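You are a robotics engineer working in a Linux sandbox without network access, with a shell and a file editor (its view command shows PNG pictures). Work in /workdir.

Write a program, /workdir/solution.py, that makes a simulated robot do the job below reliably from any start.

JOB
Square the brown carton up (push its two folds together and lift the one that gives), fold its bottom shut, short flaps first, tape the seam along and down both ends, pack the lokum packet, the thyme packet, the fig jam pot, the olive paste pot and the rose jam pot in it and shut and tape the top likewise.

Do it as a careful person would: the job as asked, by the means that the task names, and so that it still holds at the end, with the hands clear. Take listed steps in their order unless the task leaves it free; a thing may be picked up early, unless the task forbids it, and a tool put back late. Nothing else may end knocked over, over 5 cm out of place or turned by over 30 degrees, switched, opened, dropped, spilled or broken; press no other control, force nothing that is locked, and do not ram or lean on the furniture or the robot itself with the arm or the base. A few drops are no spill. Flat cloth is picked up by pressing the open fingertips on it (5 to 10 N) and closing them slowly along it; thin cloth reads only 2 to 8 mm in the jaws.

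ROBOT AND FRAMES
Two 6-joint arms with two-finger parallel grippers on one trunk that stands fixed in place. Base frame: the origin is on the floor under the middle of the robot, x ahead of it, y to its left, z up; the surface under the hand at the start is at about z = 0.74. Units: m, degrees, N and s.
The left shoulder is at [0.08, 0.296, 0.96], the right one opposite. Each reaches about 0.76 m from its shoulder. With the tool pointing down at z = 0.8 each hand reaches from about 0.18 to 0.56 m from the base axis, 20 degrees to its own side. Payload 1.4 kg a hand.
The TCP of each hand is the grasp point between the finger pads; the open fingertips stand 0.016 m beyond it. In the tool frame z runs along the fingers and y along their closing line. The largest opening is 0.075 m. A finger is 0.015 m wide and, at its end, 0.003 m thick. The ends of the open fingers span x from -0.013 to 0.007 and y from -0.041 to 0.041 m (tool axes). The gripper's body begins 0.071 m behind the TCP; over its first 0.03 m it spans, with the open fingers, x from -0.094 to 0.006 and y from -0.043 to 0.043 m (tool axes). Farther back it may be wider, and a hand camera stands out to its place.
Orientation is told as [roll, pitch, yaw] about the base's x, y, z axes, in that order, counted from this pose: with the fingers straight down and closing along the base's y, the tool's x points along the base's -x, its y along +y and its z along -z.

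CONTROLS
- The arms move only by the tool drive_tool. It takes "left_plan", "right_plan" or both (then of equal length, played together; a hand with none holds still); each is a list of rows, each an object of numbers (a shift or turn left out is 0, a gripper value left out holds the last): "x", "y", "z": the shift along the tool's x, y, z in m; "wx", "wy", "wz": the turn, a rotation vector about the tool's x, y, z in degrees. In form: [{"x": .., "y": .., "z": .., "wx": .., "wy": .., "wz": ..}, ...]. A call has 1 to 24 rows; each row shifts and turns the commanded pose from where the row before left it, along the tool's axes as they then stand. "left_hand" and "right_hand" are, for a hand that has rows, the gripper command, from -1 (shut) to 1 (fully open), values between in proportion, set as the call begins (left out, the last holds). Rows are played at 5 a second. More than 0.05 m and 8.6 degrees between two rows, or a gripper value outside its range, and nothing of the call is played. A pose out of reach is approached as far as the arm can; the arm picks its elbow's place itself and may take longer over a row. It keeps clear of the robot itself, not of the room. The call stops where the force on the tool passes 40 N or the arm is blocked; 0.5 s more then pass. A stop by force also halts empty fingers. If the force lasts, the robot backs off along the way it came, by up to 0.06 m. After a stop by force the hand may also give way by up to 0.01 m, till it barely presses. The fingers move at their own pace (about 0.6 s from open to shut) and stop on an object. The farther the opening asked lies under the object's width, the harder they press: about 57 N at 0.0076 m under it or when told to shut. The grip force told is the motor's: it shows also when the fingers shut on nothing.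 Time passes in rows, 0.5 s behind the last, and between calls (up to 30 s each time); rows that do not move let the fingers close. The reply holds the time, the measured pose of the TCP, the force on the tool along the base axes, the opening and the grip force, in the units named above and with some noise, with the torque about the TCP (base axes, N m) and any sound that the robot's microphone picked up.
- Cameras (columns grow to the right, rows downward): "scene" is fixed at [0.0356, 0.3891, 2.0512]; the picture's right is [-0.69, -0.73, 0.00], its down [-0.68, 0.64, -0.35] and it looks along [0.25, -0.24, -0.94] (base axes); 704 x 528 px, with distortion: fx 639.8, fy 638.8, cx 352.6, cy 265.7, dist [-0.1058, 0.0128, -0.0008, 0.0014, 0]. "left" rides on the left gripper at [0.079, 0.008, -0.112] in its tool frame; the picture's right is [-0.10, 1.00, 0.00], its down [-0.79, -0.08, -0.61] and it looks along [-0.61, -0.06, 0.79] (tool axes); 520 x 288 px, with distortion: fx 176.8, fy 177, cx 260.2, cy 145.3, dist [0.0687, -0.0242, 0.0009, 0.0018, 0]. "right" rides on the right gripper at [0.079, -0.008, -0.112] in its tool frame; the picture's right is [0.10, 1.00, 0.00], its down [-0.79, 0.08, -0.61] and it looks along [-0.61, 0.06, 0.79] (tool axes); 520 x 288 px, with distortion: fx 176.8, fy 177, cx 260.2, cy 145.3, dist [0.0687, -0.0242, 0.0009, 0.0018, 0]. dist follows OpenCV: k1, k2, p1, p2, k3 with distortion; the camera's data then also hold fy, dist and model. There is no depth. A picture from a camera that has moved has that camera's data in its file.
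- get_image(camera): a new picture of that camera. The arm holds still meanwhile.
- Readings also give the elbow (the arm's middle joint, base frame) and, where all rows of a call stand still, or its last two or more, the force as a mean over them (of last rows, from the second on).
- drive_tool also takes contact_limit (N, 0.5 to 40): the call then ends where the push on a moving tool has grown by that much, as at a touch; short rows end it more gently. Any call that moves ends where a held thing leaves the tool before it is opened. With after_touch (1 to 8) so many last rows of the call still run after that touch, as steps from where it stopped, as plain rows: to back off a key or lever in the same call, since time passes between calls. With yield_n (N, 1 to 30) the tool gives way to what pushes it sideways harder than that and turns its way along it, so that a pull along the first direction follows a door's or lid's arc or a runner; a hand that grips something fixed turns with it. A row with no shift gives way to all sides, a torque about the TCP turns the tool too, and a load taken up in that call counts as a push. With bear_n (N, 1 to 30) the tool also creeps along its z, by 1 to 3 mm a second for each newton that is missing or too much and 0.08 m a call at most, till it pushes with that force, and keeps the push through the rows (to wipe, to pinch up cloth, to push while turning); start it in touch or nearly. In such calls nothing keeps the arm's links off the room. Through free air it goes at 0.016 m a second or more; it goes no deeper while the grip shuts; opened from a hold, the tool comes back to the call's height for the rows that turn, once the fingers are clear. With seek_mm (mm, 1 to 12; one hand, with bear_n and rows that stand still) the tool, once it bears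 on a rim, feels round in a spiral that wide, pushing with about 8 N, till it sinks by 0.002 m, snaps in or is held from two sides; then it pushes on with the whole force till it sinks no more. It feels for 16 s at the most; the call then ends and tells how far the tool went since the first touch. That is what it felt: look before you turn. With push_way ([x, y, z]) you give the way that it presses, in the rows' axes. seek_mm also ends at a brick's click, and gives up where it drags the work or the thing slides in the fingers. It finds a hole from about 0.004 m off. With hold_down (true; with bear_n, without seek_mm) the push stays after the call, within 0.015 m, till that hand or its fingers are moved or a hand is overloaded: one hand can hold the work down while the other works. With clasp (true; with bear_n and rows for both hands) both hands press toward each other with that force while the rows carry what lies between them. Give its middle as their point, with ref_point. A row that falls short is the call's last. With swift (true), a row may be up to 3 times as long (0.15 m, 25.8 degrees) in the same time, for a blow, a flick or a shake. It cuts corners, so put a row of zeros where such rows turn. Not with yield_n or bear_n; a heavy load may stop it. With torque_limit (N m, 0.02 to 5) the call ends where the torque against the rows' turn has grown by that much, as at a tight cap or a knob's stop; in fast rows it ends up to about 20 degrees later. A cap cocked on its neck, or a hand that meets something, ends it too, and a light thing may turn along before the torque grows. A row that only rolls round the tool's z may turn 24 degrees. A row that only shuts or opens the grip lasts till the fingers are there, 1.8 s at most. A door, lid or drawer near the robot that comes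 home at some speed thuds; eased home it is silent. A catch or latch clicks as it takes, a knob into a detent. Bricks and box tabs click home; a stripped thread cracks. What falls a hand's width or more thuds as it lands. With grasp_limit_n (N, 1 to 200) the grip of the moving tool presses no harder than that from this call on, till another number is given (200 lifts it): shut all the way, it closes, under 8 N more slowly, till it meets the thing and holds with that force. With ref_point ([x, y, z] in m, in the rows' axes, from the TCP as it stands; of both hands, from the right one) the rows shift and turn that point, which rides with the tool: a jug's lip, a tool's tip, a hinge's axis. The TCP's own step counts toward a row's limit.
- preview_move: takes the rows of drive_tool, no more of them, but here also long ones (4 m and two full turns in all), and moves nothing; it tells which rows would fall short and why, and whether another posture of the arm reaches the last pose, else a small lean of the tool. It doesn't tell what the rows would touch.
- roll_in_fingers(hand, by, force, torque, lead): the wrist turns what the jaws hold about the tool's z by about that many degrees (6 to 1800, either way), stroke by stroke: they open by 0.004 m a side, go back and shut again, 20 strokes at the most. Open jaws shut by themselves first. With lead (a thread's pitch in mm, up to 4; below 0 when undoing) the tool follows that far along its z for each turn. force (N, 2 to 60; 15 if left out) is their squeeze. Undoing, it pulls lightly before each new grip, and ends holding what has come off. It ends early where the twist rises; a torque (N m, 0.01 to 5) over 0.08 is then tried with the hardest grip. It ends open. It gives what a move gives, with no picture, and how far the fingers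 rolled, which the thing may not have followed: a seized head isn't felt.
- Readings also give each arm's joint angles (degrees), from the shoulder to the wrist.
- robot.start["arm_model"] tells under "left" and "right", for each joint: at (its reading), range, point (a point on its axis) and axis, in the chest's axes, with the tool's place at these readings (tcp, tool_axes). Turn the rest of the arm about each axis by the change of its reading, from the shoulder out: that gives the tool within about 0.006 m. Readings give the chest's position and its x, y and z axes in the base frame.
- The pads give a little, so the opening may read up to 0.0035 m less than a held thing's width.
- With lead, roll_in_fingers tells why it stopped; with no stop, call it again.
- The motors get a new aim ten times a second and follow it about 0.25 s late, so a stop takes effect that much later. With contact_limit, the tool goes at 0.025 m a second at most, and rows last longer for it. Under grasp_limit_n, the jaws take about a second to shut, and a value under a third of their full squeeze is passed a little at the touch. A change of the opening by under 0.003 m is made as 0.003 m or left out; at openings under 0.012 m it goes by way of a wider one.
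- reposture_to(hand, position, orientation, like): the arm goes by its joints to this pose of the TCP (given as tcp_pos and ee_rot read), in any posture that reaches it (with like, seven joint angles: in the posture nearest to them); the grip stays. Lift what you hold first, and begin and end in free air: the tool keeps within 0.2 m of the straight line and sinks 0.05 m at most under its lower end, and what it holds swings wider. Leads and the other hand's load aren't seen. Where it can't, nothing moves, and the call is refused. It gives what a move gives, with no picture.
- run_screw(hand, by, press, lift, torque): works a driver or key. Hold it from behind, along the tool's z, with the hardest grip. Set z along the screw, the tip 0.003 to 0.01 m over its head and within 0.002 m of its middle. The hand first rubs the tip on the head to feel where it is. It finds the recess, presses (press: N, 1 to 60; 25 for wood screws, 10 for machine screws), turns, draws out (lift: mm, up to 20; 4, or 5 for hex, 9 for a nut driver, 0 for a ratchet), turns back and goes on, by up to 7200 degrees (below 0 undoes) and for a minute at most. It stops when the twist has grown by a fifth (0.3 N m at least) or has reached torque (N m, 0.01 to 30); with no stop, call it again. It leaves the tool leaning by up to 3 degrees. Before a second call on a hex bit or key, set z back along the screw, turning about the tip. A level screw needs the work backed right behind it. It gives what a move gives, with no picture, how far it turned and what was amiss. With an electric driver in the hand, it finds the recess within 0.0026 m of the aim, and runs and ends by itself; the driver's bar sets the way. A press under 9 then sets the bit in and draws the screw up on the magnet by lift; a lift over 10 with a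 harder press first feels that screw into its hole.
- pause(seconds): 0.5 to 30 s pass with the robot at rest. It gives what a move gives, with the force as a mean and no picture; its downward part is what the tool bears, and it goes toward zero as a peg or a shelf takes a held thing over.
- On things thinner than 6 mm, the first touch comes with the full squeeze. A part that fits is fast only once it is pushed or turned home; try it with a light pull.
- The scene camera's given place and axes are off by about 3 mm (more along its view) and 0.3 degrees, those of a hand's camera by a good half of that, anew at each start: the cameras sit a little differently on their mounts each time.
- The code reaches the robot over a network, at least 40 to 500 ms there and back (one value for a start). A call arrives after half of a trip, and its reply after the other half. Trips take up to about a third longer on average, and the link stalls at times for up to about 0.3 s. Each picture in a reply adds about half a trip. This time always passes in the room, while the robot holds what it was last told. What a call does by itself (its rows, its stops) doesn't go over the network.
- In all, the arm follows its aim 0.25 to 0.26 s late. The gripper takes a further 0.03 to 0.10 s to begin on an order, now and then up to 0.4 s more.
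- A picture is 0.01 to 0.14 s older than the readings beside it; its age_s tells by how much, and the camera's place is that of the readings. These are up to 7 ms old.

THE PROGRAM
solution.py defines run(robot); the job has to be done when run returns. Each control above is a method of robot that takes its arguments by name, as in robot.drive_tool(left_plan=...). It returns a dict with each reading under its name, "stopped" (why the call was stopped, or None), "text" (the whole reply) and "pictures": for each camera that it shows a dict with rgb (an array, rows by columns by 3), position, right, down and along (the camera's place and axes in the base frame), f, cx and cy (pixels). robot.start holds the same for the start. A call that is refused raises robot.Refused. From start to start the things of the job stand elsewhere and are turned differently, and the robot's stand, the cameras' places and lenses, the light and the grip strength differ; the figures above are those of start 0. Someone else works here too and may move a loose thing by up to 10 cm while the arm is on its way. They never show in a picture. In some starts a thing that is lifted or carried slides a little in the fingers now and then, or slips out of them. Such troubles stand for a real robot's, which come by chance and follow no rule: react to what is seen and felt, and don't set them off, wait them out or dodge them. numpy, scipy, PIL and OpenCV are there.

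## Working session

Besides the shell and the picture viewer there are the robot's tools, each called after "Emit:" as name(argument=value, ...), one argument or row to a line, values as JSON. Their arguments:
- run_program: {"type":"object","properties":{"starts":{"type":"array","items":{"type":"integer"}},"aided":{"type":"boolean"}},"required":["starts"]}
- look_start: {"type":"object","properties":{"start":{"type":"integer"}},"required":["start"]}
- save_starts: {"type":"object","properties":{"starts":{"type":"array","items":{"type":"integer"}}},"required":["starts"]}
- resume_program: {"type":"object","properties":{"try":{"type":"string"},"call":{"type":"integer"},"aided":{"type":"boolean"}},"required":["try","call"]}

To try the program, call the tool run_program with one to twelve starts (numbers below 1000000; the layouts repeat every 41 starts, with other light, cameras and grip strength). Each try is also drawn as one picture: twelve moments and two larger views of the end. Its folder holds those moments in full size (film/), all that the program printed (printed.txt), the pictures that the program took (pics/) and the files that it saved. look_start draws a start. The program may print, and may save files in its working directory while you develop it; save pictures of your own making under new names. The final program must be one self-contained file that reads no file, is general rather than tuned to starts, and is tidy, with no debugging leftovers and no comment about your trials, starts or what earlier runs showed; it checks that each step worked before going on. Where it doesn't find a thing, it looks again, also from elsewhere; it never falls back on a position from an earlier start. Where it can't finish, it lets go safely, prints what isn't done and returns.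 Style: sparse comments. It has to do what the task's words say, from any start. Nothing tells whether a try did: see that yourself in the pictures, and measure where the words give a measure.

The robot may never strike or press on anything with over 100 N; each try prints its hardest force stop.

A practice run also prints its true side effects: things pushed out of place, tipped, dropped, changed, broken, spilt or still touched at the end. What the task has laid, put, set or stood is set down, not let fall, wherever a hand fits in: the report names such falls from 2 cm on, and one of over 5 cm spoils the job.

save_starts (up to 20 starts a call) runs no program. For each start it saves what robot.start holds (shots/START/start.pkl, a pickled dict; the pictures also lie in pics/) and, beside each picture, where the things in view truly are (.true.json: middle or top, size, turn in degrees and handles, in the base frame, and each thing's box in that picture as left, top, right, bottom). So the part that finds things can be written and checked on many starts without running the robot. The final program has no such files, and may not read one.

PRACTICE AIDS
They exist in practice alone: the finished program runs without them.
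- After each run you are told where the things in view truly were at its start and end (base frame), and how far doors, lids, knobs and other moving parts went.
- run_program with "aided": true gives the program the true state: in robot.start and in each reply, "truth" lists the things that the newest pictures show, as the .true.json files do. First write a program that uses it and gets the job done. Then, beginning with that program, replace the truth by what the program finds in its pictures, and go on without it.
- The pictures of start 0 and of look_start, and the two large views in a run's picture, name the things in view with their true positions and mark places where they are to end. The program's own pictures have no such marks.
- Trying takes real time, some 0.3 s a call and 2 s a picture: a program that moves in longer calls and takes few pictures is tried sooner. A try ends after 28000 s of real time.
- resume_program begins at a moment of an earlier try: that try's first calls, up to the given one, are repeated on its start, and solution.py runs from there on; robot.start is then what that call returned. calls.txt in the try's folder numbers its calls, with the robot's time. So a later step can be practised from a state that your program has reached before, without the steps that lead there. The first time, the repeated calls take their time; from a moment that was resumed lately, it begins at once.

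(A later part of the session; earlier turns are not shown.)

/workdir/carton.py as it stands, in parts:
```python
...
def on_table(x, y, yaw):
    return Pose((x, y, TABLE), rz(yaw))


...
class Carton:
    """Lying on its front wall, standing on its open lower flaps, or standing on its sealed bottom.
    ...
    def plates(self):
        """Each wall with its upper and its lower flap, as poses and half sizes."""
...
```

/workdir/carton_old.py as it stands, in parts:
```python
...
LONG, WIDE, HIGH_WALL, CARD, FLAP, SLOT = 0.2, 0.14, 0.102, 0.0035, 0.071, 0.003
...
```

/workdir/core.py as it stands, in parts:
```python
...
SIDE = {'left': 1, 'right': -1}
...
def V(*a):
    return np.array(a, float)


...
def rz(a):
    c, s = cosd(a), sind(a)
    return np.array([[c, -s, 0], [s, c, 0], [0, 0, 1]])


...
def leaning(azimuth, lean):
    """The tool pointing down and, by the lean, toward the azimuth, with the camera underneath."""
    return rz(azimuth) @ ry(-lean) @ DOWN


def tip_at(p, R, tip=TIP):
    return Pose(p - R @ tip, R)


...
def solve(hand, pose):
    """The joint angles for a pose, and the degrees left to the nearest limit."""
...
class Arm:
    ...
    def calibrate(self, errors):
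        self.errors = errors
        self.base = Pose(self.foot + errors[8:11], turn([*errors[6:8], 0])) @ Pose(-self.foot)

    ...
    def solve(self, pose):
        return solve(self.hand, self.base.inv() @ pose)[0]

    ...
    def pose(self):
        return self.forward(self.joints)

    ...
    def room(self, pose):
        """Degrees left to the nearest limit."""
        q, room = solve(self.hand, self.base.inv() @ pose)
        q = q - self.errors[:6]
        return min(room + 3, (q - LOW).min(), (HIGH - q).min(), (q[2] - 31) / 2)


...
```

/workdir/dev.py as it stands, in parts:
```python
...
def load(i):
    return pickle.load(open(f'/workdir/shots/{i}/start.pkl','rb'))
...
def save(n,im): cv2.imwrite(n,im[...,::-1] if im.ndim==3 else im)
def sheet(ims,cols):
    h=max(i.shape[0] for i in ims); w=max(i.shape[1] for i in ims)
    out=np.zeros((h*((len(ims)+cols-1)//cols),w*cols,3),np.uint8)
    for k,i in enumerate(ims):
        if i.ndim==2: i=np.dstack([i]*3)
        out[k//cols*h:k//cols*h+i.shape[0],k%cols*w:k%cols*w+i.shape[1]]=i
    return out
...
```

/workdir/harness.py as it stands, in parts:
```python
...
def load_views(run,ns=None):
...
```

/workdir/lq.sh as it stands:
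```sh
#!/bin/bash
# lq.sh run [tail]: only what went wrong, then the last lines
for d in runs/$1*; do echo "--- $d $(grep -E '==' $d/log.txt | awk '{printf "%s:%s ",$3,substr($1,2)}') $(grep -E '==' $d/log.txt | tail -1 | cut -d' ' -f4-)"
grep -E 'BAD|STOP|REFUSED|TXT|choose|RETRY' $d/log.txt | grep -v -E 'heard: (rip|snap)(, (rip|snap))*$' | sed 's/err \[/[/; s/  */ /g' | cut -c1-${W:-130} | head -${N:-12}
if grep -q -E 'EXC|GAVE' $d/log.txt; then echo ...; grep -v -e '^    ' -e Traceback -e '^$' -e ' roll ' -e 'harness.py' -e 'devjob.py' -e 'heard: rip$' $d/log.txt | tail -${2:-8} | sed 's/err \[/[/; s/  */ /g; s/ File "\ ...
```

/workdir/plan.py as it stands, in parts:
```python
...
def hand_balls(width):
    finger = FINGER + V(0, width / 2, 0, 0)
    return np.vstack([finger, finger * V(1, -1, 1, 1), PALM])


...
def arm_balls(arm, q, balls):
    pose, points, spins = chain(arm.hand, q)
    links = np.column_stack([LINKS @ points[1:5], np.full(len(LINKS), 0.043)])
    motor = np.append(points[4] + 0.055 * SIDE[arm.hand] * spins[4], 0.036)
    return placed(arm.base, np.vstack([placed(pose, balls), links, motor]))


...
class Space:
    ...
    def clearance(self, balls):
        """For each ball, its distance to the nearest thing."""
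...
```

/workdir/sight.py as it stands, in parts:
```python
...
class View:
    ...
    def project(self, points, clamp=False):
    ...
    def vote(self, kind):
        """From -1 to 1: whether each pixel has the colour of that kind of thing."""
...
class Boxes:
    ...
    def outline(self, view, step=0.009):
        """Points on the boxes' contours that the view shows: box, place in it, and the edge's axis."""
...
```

Emit:
run_program(
  starts=[7,13,22,4],
  aided=true,
)

```text
start 7: the program ran to its end; ended at 641 s after 388 calls; force stops 0; side effects: none; picture: runs/072_start7/film.png
truly, at the start (base frame, m): brown carton middle [0.494, -0.031, 0.742], turned -129.0 degrees; lokum packet middle [0.555, 0.394, 0.759], turned -168.0 degrees; brown carton inside top [0.459, -0.003, 0.813], turned -129.0 degrees; thyme packet middle [0.437, 0.37, 0.761], turned -168.0 degrees; fig jam pot middle [0.6, 0.324, 0.765], turned -168.0 degrees; olive paste pot middle [0.521, 0.308, 0.765], turned -168.0 degrees; rose jam pot middle [0.443, 0.292, 0.765], turned -168.0 degrees; brown carton back bottom flap middle [0.338, -0.085, 0.751], turned to 0.0 degrees (shut 90.0, open 0.0); brown carton right bottom flap middle [0.322, -0.111, 0.744], turned to -0.0 degrees (shut 90.0, open 0.0); brown carton back wall middle [0.405, -0.14, 0.751], turned to 178.0 degrees (shut 90.0, open 0.0); brown carton front bottom flap middle [0.427, 0.023, 0.742], turned to 0.0 degrees (shut 90.0, open 0.0); brown carton left bottom flap middle [0.449, 0.044, 0.748], turned to 0.0 degrees (shut 90.0, open 0.0); brown carton left wall middle [0.513, -0.008, 0.748], turned to 2.0 degrees (shut 90.0, open 0.0); brown carton back top flap middle [0.472,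 -0.194, 0.751], turned to 0.0 degrees (shut 90.0, open 0.0); brown carton front top flap middle [0.561, -0.086, 0.742], turned to 0.0 degrees (shut 90.0, open 0.0); brown carton left top flap middle [0.577, -0.06, 0.748], turned to 0.0 degrees (shut 90.0, open 0.0)
truly, at the end (base frame, m): brown carton middle [0.416, -0.166, 0.861], turned -33.0 degrees; lokum packet middle [0.555, 0.394, 0.759], turned -168.0 degrees; brown carton inside top [0.455, -0.106, 0.906], turned -33.0 degrees; thyme packet middle [0.437, 0.37, 0.761], turned -168.0 degrees; fig jam pot middle [0.6, 0.324, 0.765], turned -168.0 degrees; olive paste pot middle [0.521, 0.308, 0.765], turned -168.0 degrees; rose jam pot middle [0.443, 0.292, 0.765], turned -168.0 degrees; brown carton front bottom flap middle [0.436, -0.136, 0.912], turned to 90.3 degrees (shut 90.0, open 0.0); brown carton left bottom flap middle [0.402, -0.073, 0.908], turned to 90.0 degrees (shut 90.0, open 0.0); brown carton back bottom flap middle [0.48, -0.079, 0.912], turned to 90.3 degrees (shut 90.0, open 0.0); brown carton right bottom flap middle [0.514, -0.143, 0.908], turned to 90.0 degrees (shut 90.0, open 0.0); brown carton left wall middle [0.373, -0.052, 0.861], turned to 87.2 degrees (shut 90.0, open 0.0); brown carton back wall middle [0.5, -0.05, 0.861], turned to 92.8 degrees (shut 90.0, open 0.0); brown carton left top flap middle [0.373, -0.052, 0.779], turned to 0.0 degrees (shut 90.0, open 0.0); brown carton back top flap middle [0.5, -0.05, 0.775], turned to 0.1 degrees (shut 90.0, open 0.0); red tape gun middle [0.537, -0.48, 0.769], turned 39.0 degrees
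truly, parts that move: brown carton back bottom flap turns from 90 (shut) to 0 (open) degrees: 0 at the start, -2.8 to 90.7 on the way, 90.3 at the end; brown carton right bottom flap turns from 90 (shut) to 0 (open) degrees: -0 at the start, -0 to 140.9 on the way, 90 at the end; brown carton back wall turns from 90 (shut) to 0 (open) degrees: 178 at the start, 64 to 178 on the way, 92.8 at the end; brown carton front bottom flap turns from 90 (shut) to 0 (open) degrees: 0 at the start, -2.7 to 90.3 on the way, 90.3 at the end; brown carton left bottom flap turns from 90 (shut) to 0 (open) degrees: 0 at the start, 0 to 144.5 on the way, 90 at the end; brown carton left wall turns from 90 (shut) to 0 (open) degrees: 2 at the start, 2 to 116 on the way, 87.2 at the end; brown carton back top flap turns from 90 (shut) to 0 (open) degrees: 0 at the start, -2.1 to 2.5 on the way, 0.1 at the end; brown carton front top flap turns from 90 (shut) to 0 (open) degrees: 0 at the start, -0.4 to 1.5 on the way, 0.8 at the end
EXC Trouble('the front flap is not to be taken')

start 13: the program ran to its end; ended at 796 s after 448 calls; force stops 0; side effects: w gifts was pushed out of place; picture: runs/072_start13/film.png
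truly, at the start (base frame, m): brown carton middle [0.45, -0.255, 0.742], turned -116.0 degrees; lokum packet middle [0.43, 0.178, 0.759], turned -75.0 degrees; brown carton inside top [0.41, -0.235, 0.813], turned -116.0 degrees; thyme packet middle [0.462, 0.062, 0.761], turned -75.0 degrees; fig jam pot middle [0.498, 0.227, 0.765], turned -75.0 degrees; olive paste pot middle [0.519, 0.15, 0.765], turned -75.0 degrees; rose jam pot middle [0.54, 0.073, 0.765], turned -75.0 degrees; brown carton left bottom flap middle [0.39, -0.191, 0.748], turned to 0.0 degrees (shut 90.0, open 0.0); brown carton front bottom flap middle [0.373, -0.217, 0.742], turned to 0.0 degrees (shut 90.0, open 0.0); brown carton back bottom flap middle [0.311, -0.342, 0.751], turned to 0.0 degrees (shut 90.0, open 0.0); brown carton left wall middle [0.464, -0.228, 0.748], turned to 2.0 degrees (shut 90.0, open 0.0); brown carton back wall middle [0.389, -0.38, 0.751], turned to 178.0 degrees (shut 90.0, open 0.0); brown carton left top flap middle [0.538, -0.264, 0.748], turned to 0.0 degrees (shut 90.0, open 0.0); brown carton front top flap middle [0.528, -0.293, 0.742], turned to 0.0 degrees (shut 90.0, open 0.0); brown carton back top flap middle [0.467, -0.418, 0.751], turned to 0.0 degrees (shut 90.0, open 0.0); carton leaflet middle [0.714, -0.3, 0.873], turned -85.0 degrees
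truly, at the end (base frame, m): brown carton middle [0.389, -0.147, 0.861], turned -30.0 degrees; lokum packet middle [0.414, 0.15, 0.759], turned -4.0 degrees; brown carton inside top [0.425, -0.085, 0.906], turned -30.0 degrees; thyme packet middle [0.543, 0.145, 0.761], turned -7.0 degrees; fig jam pot middle [0.391, 0.23, 0.765], turned -5.0 degrees; olive paste pot middle [0.47, 0.224, 0.765], turned -5.0 degrees; rose jam pot middle [0.55, 0.217, 0.765], turned -5.0 degrees; red tape gun middle [0.447, -0.609, 0.769], turned 27.0 degrees
truly, parts that move: brown carton left bottom flap turns from 90 (shut) to 0 (open) degrees: 0 at the start, 0 to 142.9 on the way, 90 at the end; brown carton front bottom flap turns from 90 (shut) to 0 (open) degrees: 0 at the start, -5.6 to 90.3 on the way, 90.3 at the end; brown carton back bottom flap turns from 90 (shut) to 0 (open) degrees: 0 at the start, -15 to 90.5 on the way, 90.3 at the end; brown carton left wall turns from 90 (shut) to 0 (open) degrees: 2 at the start, 2 to 114.8 on the way, 87.2 at the end; brown carton back wall turns from 90 (shut) to 0 (open) degrees: 178 at the start, 65.2 to 178 on the way, 92.8 at the end; brown carton left top flap turns from 90 (shut) to 0 (open) degrees: 0 at the start, 0 to 0 on the way, 0 at the end; brown carton front top flap turns from 90 (shut) to 0 (open) degrees: 0 at the start, -1.2 to 6.4 on the way, 1.5 at the end; brown carton back top flap turns from 90 (shut) to 0 (open) degrees: 0 at the start, -1.9 to 1.1 on the way, 1.1 at the end
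EXC Trouble('the left hand cannot get there')

start 22: the program ran to its end; ended at 706 s after 437 calls; force stops 0; side effects: w gifts was pushed out of place; picture: runs/072_start22/film.png
truly, at the start (base frame, m): brown carton middle [0.495, -0.075, 0.742], turned -78.0 degrees; lokum packet middle [0.679, 0.345, 0.759], turned 169.0 degrees; brown carton inside top [0.451, -0.084, 0.813], turned -78.0 degrees; thyme packet middle [0.561, 0.368, 0.761], turned 169.0 degrees; fig jam pot middle [0.693, 0.262, 0.765], turned 169.0 degrees; olive paste pot middle [0.614, 0.278, 0.765], turned 169.0 degrees; rose jam pot middle [0.536, 0.293, 0.765], turned 169.0 degrees; brown carton left bottom flap middle [0.408, -0.063, 0.748], turned to 0.0 degrees (shut 90.0, open 0.0); brown carton front bottom flap middle [0.41, -0.093, 0.742], turned to 0.0 degrees (shut 90.0, open 0.0); brown carton left wall middle [0.488, -0.045, 0.748], turned to 2.0 degrees (shut 90.0, open 0.0); brown carton back bottom flap middle [0.44, -0.23, 0.751], turned to 0.0 degrees (shut 90.0, open 0.0); brown carton left top flap middle [0.569, -0.028, 0.748], turned to 0.0 degrees (shut 90.0, open 0.0); brown carton back wall middle [0.524, -0.212, 0.751], turned to 178.0 degrees (shut 90.0, open 0.0); brown carton front top flap middle [0.579, -0.057, 0.742], turned to 0.0 degrees (shut 90.0, open 0.0); brown carton back top flap middle [0.608, -0.193, 0.751], turned to 0.0 degrees (shut 90.0, open 0.0)
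truly, at the end (base frame, m): brown carton middle [0.41, -0.175, 0.861], turned -34.0 degrees; lokum packet middle [0.587, 0.388, 0.759], turned -105.0 degrees; brown carton inside top [0.45, -0.115, 0.906], turned -34.0 degrees; thyme packet middle [0.556, 0.272, 0.761], turned -105.0 degrees; fig jam pot middle [0.67, 0.396, 0.765], turned -105.0 degrees; olive paste pot middle [0.649, 0.319, 0.765], turned -105.0 degrees; rose jam pot middle [0.629, 0.242, 0.765], turned -105.0 degrees; brown carton front bottom flap middle [0.43, -0.145, 0.912], turned to 90.3 degrees (shut 90.0, open 0.0); brown carton left bottom flap middle [0.397, -0.082, 0.908], turned to 90.0 degrees (shut 90.0, open 0.0); brown carton back bottom flap middle [0.476, -0.089, 0.912], turned to 90.3 degrees (shut 90.0, open 0.0); brown carton right bottom flap middle [0.509, -0.153, 0.908], turned to 90.0 degrees (shut 90.0, open 0.0); brown carton left wall middle [0.368, -0.06, 0.861], turned to 87.2 degrees (shut 90.0, open 0.0); brown carton back wall middle [0.496, -0.059, 0.861], turned to 92.8 degrees (shut 90.0, open 0.0); brown carton right wall middle [0.538, -0.174, 0.861], turned to 87.2 degrees (shut 90.0, open 0.0); brown carton front top flap middle [0.411, -0.175, 0.775], turned to 0.7 degrees (shut 90.0, open 0.0); brown carton left top flap middle [0.368, -0.06, 0.779], turned to 0.0 degrees (shut 90.0, open 0.0)
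truly, parts that move: brown carton left bottom flap turns from 90 (shut) to 0 (open) degrees: 0 at the start, 0 to 144.2 on the way, 90 at the end; brown carton front bottom flap turns from 90 (shut) to 0 (open) degrees: 0 at the start, -2.8 to 90.3 on the way, 90.3 at the end; brown carton left wall turns from 90 (shut) to 0 (open) degrees: 2 at the start, 2 to 118.2 on the way, 87.2 at the end; brown carton back bottom flap turns from 90 (shut) to 0 (open) degrees: 0 at the start, -2.6 to 90.7 on the way, 90.3 at the end; brown carton left top flap turns from 90 (shut) to 0 (open) degrees: 0 at the start, 0 to 0 on the way, 0 at the end; brown carton back wall turns from 90 (shut) to 0 (open) degrees: 178 at the start, 61.8 to 178 on the way, 92.8 at the end; brown carton front top flap turns from 90 (shut) to 0 (open) degrees: 0 at the start, -0.2 to 2.8 on the way, 0.7 at the end; brown carton back top flap turns from 90 (shut) to 0 (open) degrees: 0 at the start, -0.9 to 1.6 on the way, 0.8 at the end
EXC Trouble('the front flap is not to be taken')

start 4: the program ran to its end; ended at 782 s after 424 calls; force stops 0; side effects: none; picture: runs/072_start4/film.png
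truly, at the start (base frame, m): brown carton middle [0.388, -0.052, 0.742], turned -106.0 degrees; lokum packet middle [0.401, 0.393, 0.759], turned -75.0 degrees; brown carton inside top [0.345, -0.039, 0.813], turned -106.0 degrees; thyme packet middle [0.432, 0.277, 0.761], turned -75.0 degrees; fig jam pot middle [0.469, 0.442, 0.765], turned -75.0 degrees; olive paste pot middle [0.489, 0.365, 0.765], turned -75.0 degrees; rose jam pot middle [0.51, 0.288, 0.765], turned -75.0 degrees; brown carton left bottom flap middle [0.317, 0.0, 0.748], turned to 0.0 degrees (shut 90.0, open 0.0); brown carton front bottom flap middle [0.305, -0.027, 0.742], turned to 0.0 degrees (shut 90.0, open 0.0); brown carton left wall middle [0.397, -0.023, 0.748], turned to 2.0 degrees (shut 90.0, open 0.0); brown carton back bottom flap middle [0.266, -0.162, 0.751], turned to 0.0 degrees (shut 90.0, open 0.0); brown carton right bottom flap middle [0.261, -0.192, 0.744], turned to -0.0 degrees (shut 90.0, open 0.0); brown carton back wall middle [0.349, -0.186, 0.751], turned to 178.0 degrees (shut 90.0, open 0.0); brown carton left top flap middle [0.476, -0.046, 0.748], turned to 0.0 degrees (shut 90.0, open 0.0); brown carton front top flap middle [0.471, -0.076, 0.742], turned to 0.0 degrees (shut 90.0, open 0.0); brown carton right wall middle [0.34, -0.215, 0.744], turned to 2.0 degrees (shut 90.0, open 0.0)
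truly, at the end (base frame, m): brown carton middle [0.398, -0.176, 0.861], turned -32.0 degrees; lokum packet middle [0.401, 0.393, 0.759], turned -75.0 degrees; brown carton inside top [0.436, -0.115, 0.906], turned -32.0 degrees; thyme packet middle [0.432, 0.277, 0.761], turned -75.0 degrees; brown carton front bottom flap middle [0.417, -0.146, 0.912], turned to 89.6 degrees (shut 90.0, open 0.0); brown carton left bottom flap middle [0.382, -0.083, 0.908], turned to 90.0 degrees (shut 90.0, open 0.0); brown carton back bottom flap middle [0.461, -0.088, 0.912], turned to 90.3 degrees (shut 90.0, open 0.0); brown carton right bottom flap middle [0.496, -0.151, 0.908], turned to 90.0 degrees (shut 90.0, open 0.0); brown carton left wall middle [0.352, -0.063, 0.861], turned to 87.2 degrees (shut 90.0, open 0.0); brown carton back wall middle [0.48, -0.058, 0.861], turned to 92.8 degrees (shut 90.0, open 0.0); brown carton right wall middle [0.525, -0.171, 0.861], turned to 87.2 degrees (shut 90.0, open 0.0); brown carton front top flap middle [0.398, -0.176, 0.775], turned to 0.7 degrees (shut 90.0, open 0.0); brown carton left top flap middle [0.352, -0.063, 0.779], turned to 0.0 degrees (shut 90.0, open 0.0); brown carton right top flap middle [0.524, -0.171, 0.779], turned to 1.5 degrees (shut 90.0, open 0.0); red tape gun middle [0.412, -0.45, 0.769], turned 36.0 degrees; carton leaflet middle [0.658, -0.075, 0.873], turned -87.0 degrees
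truly, parts that move: brown carton left bottom flap turns from 90 (shut) to 0 (open) degrees: 0 at the start, 0 to 146.9 on the way, 90 at the end; brown carton front bottom flap turns from 90 (shut) to 0 (open) degrees: 0 at the start, -3.1 to 89.7 on the way, 89.6 at the end; brown carton left wall turns from 90 (shut) to 0 (open) degrees: 2 at the start, 2 to 116.2 on the way, 87.2 at the end; brown carton back bottom flap turns from 90 (shut) to 0 (open) degrees: 0 at the start, -3 to 90.6 on the way, 90.3 at the end; brown carton right bottom flap turns from 90 (shut) to 0 (open) degrees: -0 at the start, -0 to 139.7 on the way, 90 at the end; brown carton back wall turns from 90 (shut) to 0 (open) degrees: 178 at the start, 63.8 to 178 on the way, 92.8 at the end; brown carton left top flap turns from 90 (shut) to 0 (open) degrees: 0 at the start, 0 to 0 on the way, 0 at the end; brown carton front top flap turns from 90 (shut) to 0 (open) degrees: 0 at the start, -0.3 to 3.3 on the way, 0.7 at the end
EXC Trouble('the front flap is not to be taken')
```

```bash
cd /workdir; ./lq.sh 072 1; for s in 7 13 22 4; do echo "-- $s"; cat runs/072_start$s/log.txt | sed -n '/== 3/,/== 4/p' | grep -E 'crease|shift|bend_long' | cut -c1-80|tail -6; cat runs/072_start$s/log.txt | sed -n '/== 5/,/== 6/p' | cut -c1-170; done
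```

```text
--- runs/072_start13 0:61 1:104 2:201 3:279 4:351 5:448  t=795 cpu=35 real=1133
#72 STOP stopped in row 3 (left hand): the held thing left the tool; the commanded pose is now the measured one
#230 see fold_short o(409 -139 1.4) 69 -3,2,-2,0 [7, 20] [-2. 19.] BAD o(416 -119 -0.1) 88 -3,95,8,1 
#241 see fold_short o(418 -125 0.9) 82 -2,47,-5,0 [0, 12] [ 1. 10.] BAD o(418 -113 1.7) 92 -5,76,-1,-1 
#276 see fold_short o(423 -122 -0.4) 87 -2,70,-4,112 [3, -4] [-0. 1.] BAD o(426 -126 -0.6) 88 -6,73,-1,90 
#448 choose (15, -15) [(10, -11, 18), (10, -3, 18), (10, 23, 8)] [ 17. 59. 74. 42. 12. -68.]
...
core.Trouble: the left hand cannot get there
--- runs/072_start22 0:59 1:81 2:160 3:214 4:285 5:382 6:409  t=666 cpu=33 real=942
#59 loc lokum (679 345 169.0) err (-10 9 -79.0) BAD 
#187 see fold_short o(408 -134 0.1) 87 -3,104,0,0 [2, 8] [-0. 4.] BAD o(410 -126 0.0) 92 -6,83,5,3 
#211 see fold_short o(408 -134 0.1) 87 -3,85,0,79 [1, 6] [-1. 1.] BAD o(410 -128 -0.5) 88 -5,111,4,83 
#382 see tape o(433 -105 57.5) 87 90,90,90,90 [-9, 9] [-0. -2.] BAD o(423 -95 57.4) 85 92,93,83,90 
#409 see turn_over o(453 -117 56.2) 87 90,90,90,90 [-19, 16] [-0. 3.] BAD s(434 -101 56.2) 90 -1,2,-0,5 
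...
core.Trouble: the front flap is not to be taken
--- runs/072_start4 0:61 1:61 2:146 3:201 4:273 5:372 6:395  t=733 cpu=33 real=1026
#58 loc tape (413 -438 -4.0) err (5 15 0.8) BAD 
#58 loc lokum (401 393 -75.0) err (-25 -14 15.0) BAD 
#95 TXT left hand out of reach, approached as far as the arm can: row 5 (row 5: the arm would meet the robot's body; short by 0.01
#113 TXT left hand out of reach, approached as far as the arm can: row 5 (row 5: the arm would meet the robot's body; short by 0.0
#173 see fold_short o(408 -134 -0.4) 87 -2,114,1,0 [1, 5] [0. 0.] BAD o(409 -129 -0.3) 87 -4,86,5,-7 
#198 see fold_short o(410 -134 -0.8) 87 -3,84,1,83 [2, 8] [ 0. -2.] BAD o(411 -125 -0.4) 85 -3,115,4,85 
#263 see bend_long o(416 -95 53.9) 87 -2,97,53,96 [2, 4] [ 1. -1.] BAD o(418 -91 54.5) 86 -3,99,53,78 
#376 see turn_over o(423 -108 57.4) 87 90,90,90,90 [3, 7] [ 0. -0.] BAD o(426 -101 57.5) 87 71,87,98,80 
#395 see turn_over o(439 -117 58.0) 87 90,90,90,90 [-10, 12] [0. 6.] BAD s(429 -105 58.3) 93 -1,-1,0,-1 
...
core.Trouble: the front flap is not to be taken
--- runs/072_start7 0:59 1:59 2:120 3:174 4:245 5:336 6:360  t=600 cpu=32 real=863
#59 loc thyme (437 370 -168.0) err (-39 11 58.0) BAD 
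#147 see fold_short o(403 -126 -0.1) 87 -2,119,0,0 [8, -4] [0. 1.] BAD o(411 -130 0.1) 88 -1,83,5,-3 
#171 see fold_short o(404 -125 0.2) 87 -3,85,0,92 [7, 0] [-0. 0.] BAD o(411 -125 -0.1) 87 -5,116,4,94 
#360 see turn_over o(458 -108 56.8) 87 90,90,90,90 [-15, 12] [0. 4.] BAD s(443 -96 57.3) 92 0,-1,-1,-1 
...
core.Trouble: the front flap is not to be taken
-- 7
#207 note crease back o(418 -78 55.2) 87 -2,100,51,99 0
#213 see bend_long o(419 -79 54.7) 87 -2,100,26,100 err [6, -3] [0. 2.]  
#225 note crease back o(419 -79 54.8) 87 -2,103,91,103 0
#235 see bend_long o(418 -82 54.7) 87 -1,96,53,95 err [6, -2] [-0.  0.]  
#239 note crease front o(421 -79 56.0) 87 78,90,86,89 2
#245 see bend_long o(421 -80 55.5) 87 45,90,53,89 err [6, -3] [0. 1.]  
#336 == 5 t=568 cpu=31 real=820
#340 see turn_over o(436 -95 58.7) 87 90,90,90,90 err [8, -4] [-0. -0.]  
#344 see turn_over o(436 -95 58.7) 87 90,90,90,90 err [6, -2] [ 1. -0.]  
#351 tips (0.012, 0.084, 0, 5) l[74,14,81][7.1,-4.4,-2.4] r[-75,11,84][-8.1,0.9,1.6] o(438 -94 58.7) 87 0 122
#353 tips (-0.018, 0.162, 0, 5) l[74,-14,154][4.8,0.4,-2.1] r[-74,-20,163][-3.2,0.7,-2.6] o(466 -110 59.8) 8 3 196
#355 tips (-0.012, 0.088, 0, 5) l[73,-13,91][5.3,-0.4,3.0] r[-76,-12,86][-7.7,-0.2,2.6] o(458 -110 57.1) 8 4 127
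#357 tips (-0.012, 0.094, 0.025) l[98,-12,96][-3.1,4.5,0.7] r[-100,-13,94][3.4,-0.5,-3.0] o(458 -108 56.8) 8 0 121
#360 see turn_over o(458 -108 56.8) 87 90,90,90,90 err [-15, 12] [0. 4.] BAD s(443 -96 57.3) 92 0,-1,-1,-1 
#360 == 6 t=600 cpu=32 real=863
-- 13
#312 note crease back o(417 -75 56.1) 87 -2,94,50,94 0
#318 see bend_long o(418 -75 56.2) 87 -2,94,26,94 err [0, -4] [-0.  6.]  
#331 note crease back o(417 -75 56.0) 87 -2,94,90,94 0
#341 see bend_long o(417 -79 55.9) 87 -2,91,53,88 err [4, -4] [0. 0.]  
#345 note crease front o(421 -77 58.5) 88 78,90,86,89 1
#351 see bend_long o(418 -80 57.5) 87 45,89,53,89 err [3, -5] [-1.  1.]  
#448 == 5 t=795 cpu=35 real=1133
#448 choose (15, -15) [(10, -11, 18), (10, -3, 18), (10, 23, 8)] [ 17.  59.  74.  42.  12. -68.]
#448 EXC  File "/workdir/harness.py", line 61, in guarded
    try: f()
         ~^^
  File "/workdir/devjob.py", line 97, in go
    getattr(job,STEPS[k])()
    ~~~~~~~~~~~~~~~~~~~~~^^
  File "/workdir/steps.py", line 411, in turn_over
    chosen[hand] = self.approach(hand, options, lambda option: [pivot(hand, option, 0.012, *at) for at in ((0.084, 0.025), (0.084,), (0.16,))],
                   ~~~~~~~~~~~~~^^^^^^^^^^^^^^^^^^^^^^^^^^^^^^^^^^^^^^^^^^^^^^^^^^^^^^^^^^^^^^^^^^^^^^^^^^^^^^^^^^^^^^^^^^^^^^^^^^^^^^^^^^^^^^^
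                                 0, lambda: self.see('scene', hand), space=space, cost=lambda option: 0.1 * option[0])
                                 ^^^^^^^^^^^^^^^^^^^^^^^^^^^^^^^^^^^^^^^^^^^^^^^^^^^^^^^^^^^^^^^^^^^^^^^^^^^^^^^^^^^^^
  File "/workdir/work.py", line 98, in approach
    raise Trouble(f'the {hand} hand cannot get there')
core.Trouble: the left hand cannot get there

-- 22
#247 note crease back o(420 -86 54.6) 88 -2,98,52,97 0
#253 see bend_long o(420 -86 54.4) 88 -2,98,26,98 err [-1, 4] [-1.  1.]  
#265 note crease back o(419 -88 54.4) 87 -2,102,91,102 0
#275 see bend_long o(418 -91 54.5) 87 -2,92,53,90 err [-1, 5] [ 0. -1.]  
#279 note crease front o(418 -91 55.4) 87 79,90,86,89 1
#285 see bend_long o(418 -92 54.9) 87 46,90,53,89 err [-2, 6] [0. 2.]  
#382 == 5 t=630 cpu=32 real=896
#386 see turn_over o(433 -104 57.5) 87 90,90,90,90 err [0, 4] [ 1. -2.]  
#390 see turn_over o(433 -105 57.5) 87 90,90,90,90 err [1, 5] [-0.  1.]  
#400 tips (0.012, 0.084, 0, 5) l[74,11,83][6.7,-3.9,-2.7] r[-74,11,83][-7.6,0.6,2.8] o(434 -104 57.6) 8 0 121
#402 tips (-0.018, 0.162, 0, 5) l[73,-17,157][5.6,1.1,-2.8] r[-74,-20,163][-4.0,0.9,-3.8] o(460 -120 59.0) 8 3 197
#404 tips (-0.012, 0.088, 0, 5) l[73,-15,93][1.4,5.6,2.4] r[-75,-11,85][-6.2,-2.0,2.2] o(452 -119 55.8) 8 3 127
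#406 tips (-0.012, 0.094, 0.025) l[99,-13,100][-4.8,7.3,0.6] r[-98,-11,93][0.5,-1.8,0.7] o(453 -117 56.2) 8 0 121
#409 see turn_over o(453 -117 56.2) 87 90,90,90,90 err [-19, 16] [-0.  3.] BAD s(434 -101 56.2) 90 -1,2,-0,5 
#409 == 6 t=666 cpu=33 real=942
-- 4
#235 note crease back o(418 -90 54.4) 87 -2,98,51,98 0
#241 see bend_long o(418 -91 54.3) 87 -2,99,26,98 err [0, 5] [-0.  1.]  
#253 note crease back o(416 -92 54.3) 87 -2,101,91,100 0
#263 see bend_long o(416 -95 53.9) 87 -2,97,53,96 err [2, 4] [ 1. -1.] BAD o(418
#267 note crease front o(417 -95 55.3) 87 78,90,86,89 3
#273 see bend_long o(414 -98 54.1) 87 45,90,53,89 err [0, 6] [1. 0.]  
#372 == 5 t=696 cpu=32 real=977
#376 see turn_over o(423 -108 57.4) 87 90,90,90,90 err [3, 7] [ 0. -0.] BAD o(426 -101 57.5) 87 71,87,98,80 
#380 see turn_over o(423 -108 57.4) 87 90,90,90,90 err [3, 5] [ 1. -2.]  
#386 tips (0.012, 0.084, 0, 5) l[72,13,84][6.1,-3.9,-3.2] r[-74,12,84][-7.1,1.9,-0.2] o(422 -108 57.8) 8 0 121
#388 tips (-0.018, 0.162, 0, 5) l[73,-15,161][3.9,0.0,-3.1] r[-72,-20,159][-3.3,0.7,-2.7] o(453 -125 58.9) 8 10 194
#390 tips (-0.012, 0.088, 0, 5) l[73,-11,93][4.1,-0.2,0.3] r[-74,-12,88][-7.1,1.7,4.2] o(443 -121 57.7) 8 3 127
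#392 tips (-0.012, 0.094, 0.025) l[100,-13,101][-4.8,6.8,2.1] r[-98,-12,92][2.8,0.8,-3.3] o(439 -117 58.0) 8 0 121
#395 see turn_over o(439 -117 58.0) 87 90,90,90,90 err [-10, 12] [0. 6.] BAD s(429 -105 58.3) 93 -1,-1,0,-1 
#395 == 6 t=733 cpu=33 real=1026
```

```bash
cd /workdir; cat > t/g2.py <<'E'
import sys; sys.path.insert(0,'/workdir')
from steps import *
A={h:Arm(h) for h in SIDE}
for a in A.values(): a.calibrate(np.r_[0,.5,0,3,0,-1,np.zeros(2),.008,np.zeros(8)])
sp=Space(TRUNK+[TOP])
def pivot(F,hand,option,y,z,gap=0):
    side=SIDE[hand]; return F@tip_at(V(side*(WIDE/2+CARD+gap),y,z),leaning(90+90*side+option[0],78)@rz(option[1]),V(0,0,.016))
way=((.04,.1,.025),(.04,.1),(0,.19),(0,.1),(0,.1,.025))
for yaw in (46,56,66):
  print('yaw',yaw)
  for x in (.38,.41,.44,.47):
    r=[]
    for y in (-.16,-.12,-.08,-.04,0):
      F=on_table(x,y,yaw); t=[]
      for h,a in A.items():
        def m(o):
            P=[pivot(F,h,o,*w) for w in way]
            return min(min(a.room(p) for p in P),min(1000*sp.clearance(arm_balls(a,a.solve(p),hand_balls(0))).min()+4 for p in P))
        o=max(product((-10,0,5,10,15,20),(15,0,-15)),key=lambda o:min(m(o),14)-.1*abs(o[0])-.02*abs(o[1])); t.append(f'{m(o):3.0f}({o[0]},{o[1]})')
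      r.append('/'.join(t).ljust(26))
    print(x,*r)
E
python t/g2.py; sed -n 1,31p carton_old.py | head -30; cat runs/072_start13/log.txt | sed -n '/== 2/,/== 3/p' | cut -c1-120; sed -n '/== 0/,/== 1/p' runs/072_start13/log.txt | cut -c1-100
```

```text
yaw 46
0.38  10(20,0)/  7(20,15)        10(20,0)/ -1(20,15)         6(20,-15)/ -8(20,15)     -11(20,-15)/-16(20,15)     -24(20,-15)/-14(20,15)    
0.41   9(20,15)/ 10(20,15)        0(20,0)/  5(20,15)       -15(20,-15)/  3(20,15)     -28(20,0)/ -5(20,15)       -38(20,0)/ -6(20,15)      
0.44  -9(20,15)/ 12(15,15)       -9(20,15)/ 12(20,15)      -24(20,-15)/ 10(20,15)     -34(20,-15)/  3(20,15)     -42(20,-15)/  1(20,15)    
0.47 -23(20,15)/ 15(15,0)       -26(20,15)/ 14(15,15)      -28(20,15)/ 16(20,15)      -36(20,0)/ 10(20,15)       -43(20,-15)/  8(20,15)    
yaw 56
0.38  16(20,0)/ 10(10,15)        12(20,0)/ 10(20,0)         10(15,0)/  9(20,15)        10(15,-15)/  6(20,15)       7(20,-15)/  2(20,15)    
0.41  14(20,0)/ 10(10,0)         12(20,0)/ 11(15,0)         10(15,0)/ 12(20,0)         10(20,0)/ 13(20,15)         6(20,-15)/ 10(20,15)    
0.44  13(20,0)/ 12(5,0)          11(20,0)/ 14(10,15)        10(20,0)/ 14(15,0)         10(20,-15)/ 15(15,15)      -4(20,-15)/ 14(20,0)     
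0.47  13(20,0)/ 14(0,0)          11(20,0)/ 15(5,0)          10(20,15)/ 17(10,0)         2(20,0)/ 18(15,0)        -20(20,0)/ 16(15,15)      
yaw 66
0.38  16(10,0)/ 10(0,0)          17(15,0)/ 10(5,0)          16(20,0)/ 11(10,15)        12(20,0)/ 13(15,15)        10(15,-15)/ 15(20,0)     
0.41  15(10,0)/ 10(0,0)          15(15,0)/ 12(0,15)         15(20,0)/ 14(5,15)         12(20,0)/ 16(10,15)        10(15,-15)/ 14(10,15)    
0.44  14(10,0)/ 14(-10,15)       14(15,0)/ 14(0,0)          14(20,0)/ 16(0,15)         11(20,0)/ 16(5,0)          10(15,-15)/ 18(10,0)     
0.47  17(15,0)/ 17(-10,0)        17(20,0)/ 15(0,0)          14(20,0)/ 20(0,0)          11(20,0)/ 14(0,0)          10(15,-15)/ 17(5,0)      
from core import *

# ---------------------------------------------------------------- the carton

LONG, WIDE, HIGH_WALL, CARD, FLAP, SLOT = 0.2, 0.14, 0.102, 0.0035, 0.071, 0.003
WALLS = ('front', 'right', 'back', 'left')
ENDS = {'bottom': -1, 'top': 1}


class Carton:
    """Its axes: x along the front wall, y from bottom to top, z from the front wall to the back wall."""

    def __init__(self, pose, angle=2.0, flaps=None):
        self.pose, self.angle = pose, angle
        self.flaps = dict(flaps or {(wall, end): 0.0 for wall in WALLS for end in ENDS})

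    def plates(self):
        """Each wall and flap as a pose (z inward) and half sizes."""
        slant = V(cosd(self.angle), 0, sind(self.angle))
        corner = -(LONG * X + WIDE * slant) / 2
        out = {}
        for wall, way, length in zip(WALLS, (X, slant, -X, -slant), (LONG, WIDE, LONG, WIDE)):
            R = np.column_stack([way, Y, np.cross(way, Y)])
            middle = Pose(corner + way * length / 2 - R[:, 2] * CARD / 2, R)
            half = HIGH_WALL / 2 - (0.004 if length == WIDE else 0)
            out[wall] = (self.pose @ middle, V(length / 2, half, CARD / 2))
            for end, s in ENDS.items():
                hinge = middle @ Pose((0, s * half, 0), rx(s * self.flaps[wall, end]))
                out[wall, end] = (self.pose @ hinge @ Pose((0, s * FLAP / 2, 0)), V(length / 2 - SLOT, FLAP / 2, CARD / 2))
            corner = corner + way * length
#201 == 2 t=338 cpu=25 real=380
#206 see take_flap o(384 -80 -0.9) 59 -0,1,1,0 err [4, -5] [-0.  1.]  
#216 see fold_bottom_shorts o(396 -149 0.6) 60 -2,1,1,0 err [5, -5] [-1.  0.]  
#219 swp 130 r[-7,-13,-2][0,-3,-4] gap 70
#220 swp 130 r[-6,-11,-3][1,-1,-4] gap 66
#221 swp 130 r[-5,-6,-3][1,0,-3] gap 62
#222 swp 138 r[-1,0,3][1,0,-2] gap 65
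#223 swp 144 r[1,2,4][1,0,-3] gap 70
#224 swp 144 r[1,2,2][2,0,-4] gap 70
#225 note crease far o(409 -138 1.5) 69 -4,2,-2,0 0
#230 see fold_short o(409 -139 1.4) 69 -3,2,-2,0 err [7, 20] [-2. 19.] BAD o(416 -119 -0.1) 88 -3,95,8,1 
#233 swp 130 r[-9,6,45][0,-3,-4] gap 68
#234 swp 130 r[-13,8,42][1,-1,-7] gap 64
#235 swp 130 r[-12,9,42][1,0,-7] gap 62
#236 note crease far o(416 -123 -0.9) 84 -5,76,-15,0 0
#241 see fold_short o(418 -125 0.9) 82 -2,47,-5,0 err [0, 12] [ 1. 10.] BAD o(418 -113 1.7) 92 -5,76,-1,-1 
#244 swp 130 r[-11,9,43][0,-3,-4] gap 71
#245 swp 130 r[-13,10,41][1,-1,-7] gap 67
#246 swp 130 r[-14,11,40][1,0,-7] gap 66
#247 note crease far o(419 -122 -0.8) 86 -6,78,-13,0 0
#252 see fold_short o(421 -120 1.0) 87 -0,85,-4,0 err [-1, -3] [-1. -2.]  tilt 4
#256 see take_flap o(421 -120 0.8) 87 -0,85,-4,0 err [-1, -5] [-1. -1.]  tilt 4
#265 swp 130 l[1,10,-8][0,3,-4] gap 80
#266 swp 130 l[-1,9,-8][0,2,-3] gap 75
#267 swp 130 l[1,4,-7][-1,2,-2] gap 71
#268 swp 138 l[-1,2,3][-1,2,0] gap 74
#269 swp 144 l[-1,-1,7][-1,2,0] gap 75
#270 swp 144 l[0,-1,2][0,2,-2] gap 74
#271 note crease near o(423 -115 -0.2) 92 -3,70,-4,140 1
#276 see fold_short o(423 -122 -0.4) 87 -2,70,-4,112 err [3, -4] [-0.  1.] BAD o(426 -126 -0.6) 88 -6,73,-1,90 
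#279 == 3 t=506 cpu=27 real=687
#61 == 0 t=121 cpu=19 real=125
#64 loc tray (486 126 -75.0) err (8 -8 -1.0)  
#72   STOP stopped in row 3 (left hand): the held thing left the tool; the commanded pose is now the
#83 loc tray (490 125 -71.0) err (4 -7 -1.0)  
#86 loc tray (490 125 -71.0) err (12 -7 3.0)  
#104 loc tray (482 185 -4.0) err (8 -7 0.0)  
#104 == 1 t=182 cpu=21 real=190
```

```bash
cd /workdir && cat > t/p0.py <<'E'
import sys; sys.path.insert(0,'/workdir')
from harness import *
from dev import save,sheet
def sees(run):
    d=sorted(glob.glob(f'/workdir/runs/{run}*'))[-1]; return pickle.load(open(d+'/sees.pkl','rb'))
def draw(v,c,col=(0,255,255),im=None):
    im=(255*(v.rgb/255.)**.7).astype(np.uint8) if im is None else im
    for p in Boxes(c.plates()).outline(v,.005)[2]: cv2.circle(im,(int(round(p[0])),int(round(p[1]))),0,col,-1)
    return im
def crop(v,c,im,w=300):
    if v.camera=='scene':
        u=np.int32(v.project(c.pose.p)); im=im[max(u[1]-100,0):u[1]+100,max(u[0]-125,0):u[0]+125]
    else: im=im[::-1,::-1][:,80:440]
    return cv2.resize(np.ascontiguousarray(im),(w,int(w*.8)),interpolation=cv2.INTER_AREA if im.shape[1]>w else cv2.INTER_LINEAR)
if __name__=='__main__':
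    ims=[]
    for run,n,k in (('072_start13',201,0),('072_start13',230,0),('072_start22',382,0),('072_start4',263,1),('072_start7',360,1),('069_start34',570,0)):
        s=min(sees(run),key=lambda s:abs(s['ns'][-1]-n)); v=load_views(run,s['ns'])[k]; c=Carton(*s['true'])
        ims+=[crop(v,c,(255*(v.rgb/255.)**.7).astype(np.uint8)),crop(v,c,np.dstack([np.uint8(127+127*v.vote('card'))]*3))]
    save('/workdir/v/a.png',sheet(ims,4))
E
python t/p0.py
```

```text
(no output)
```

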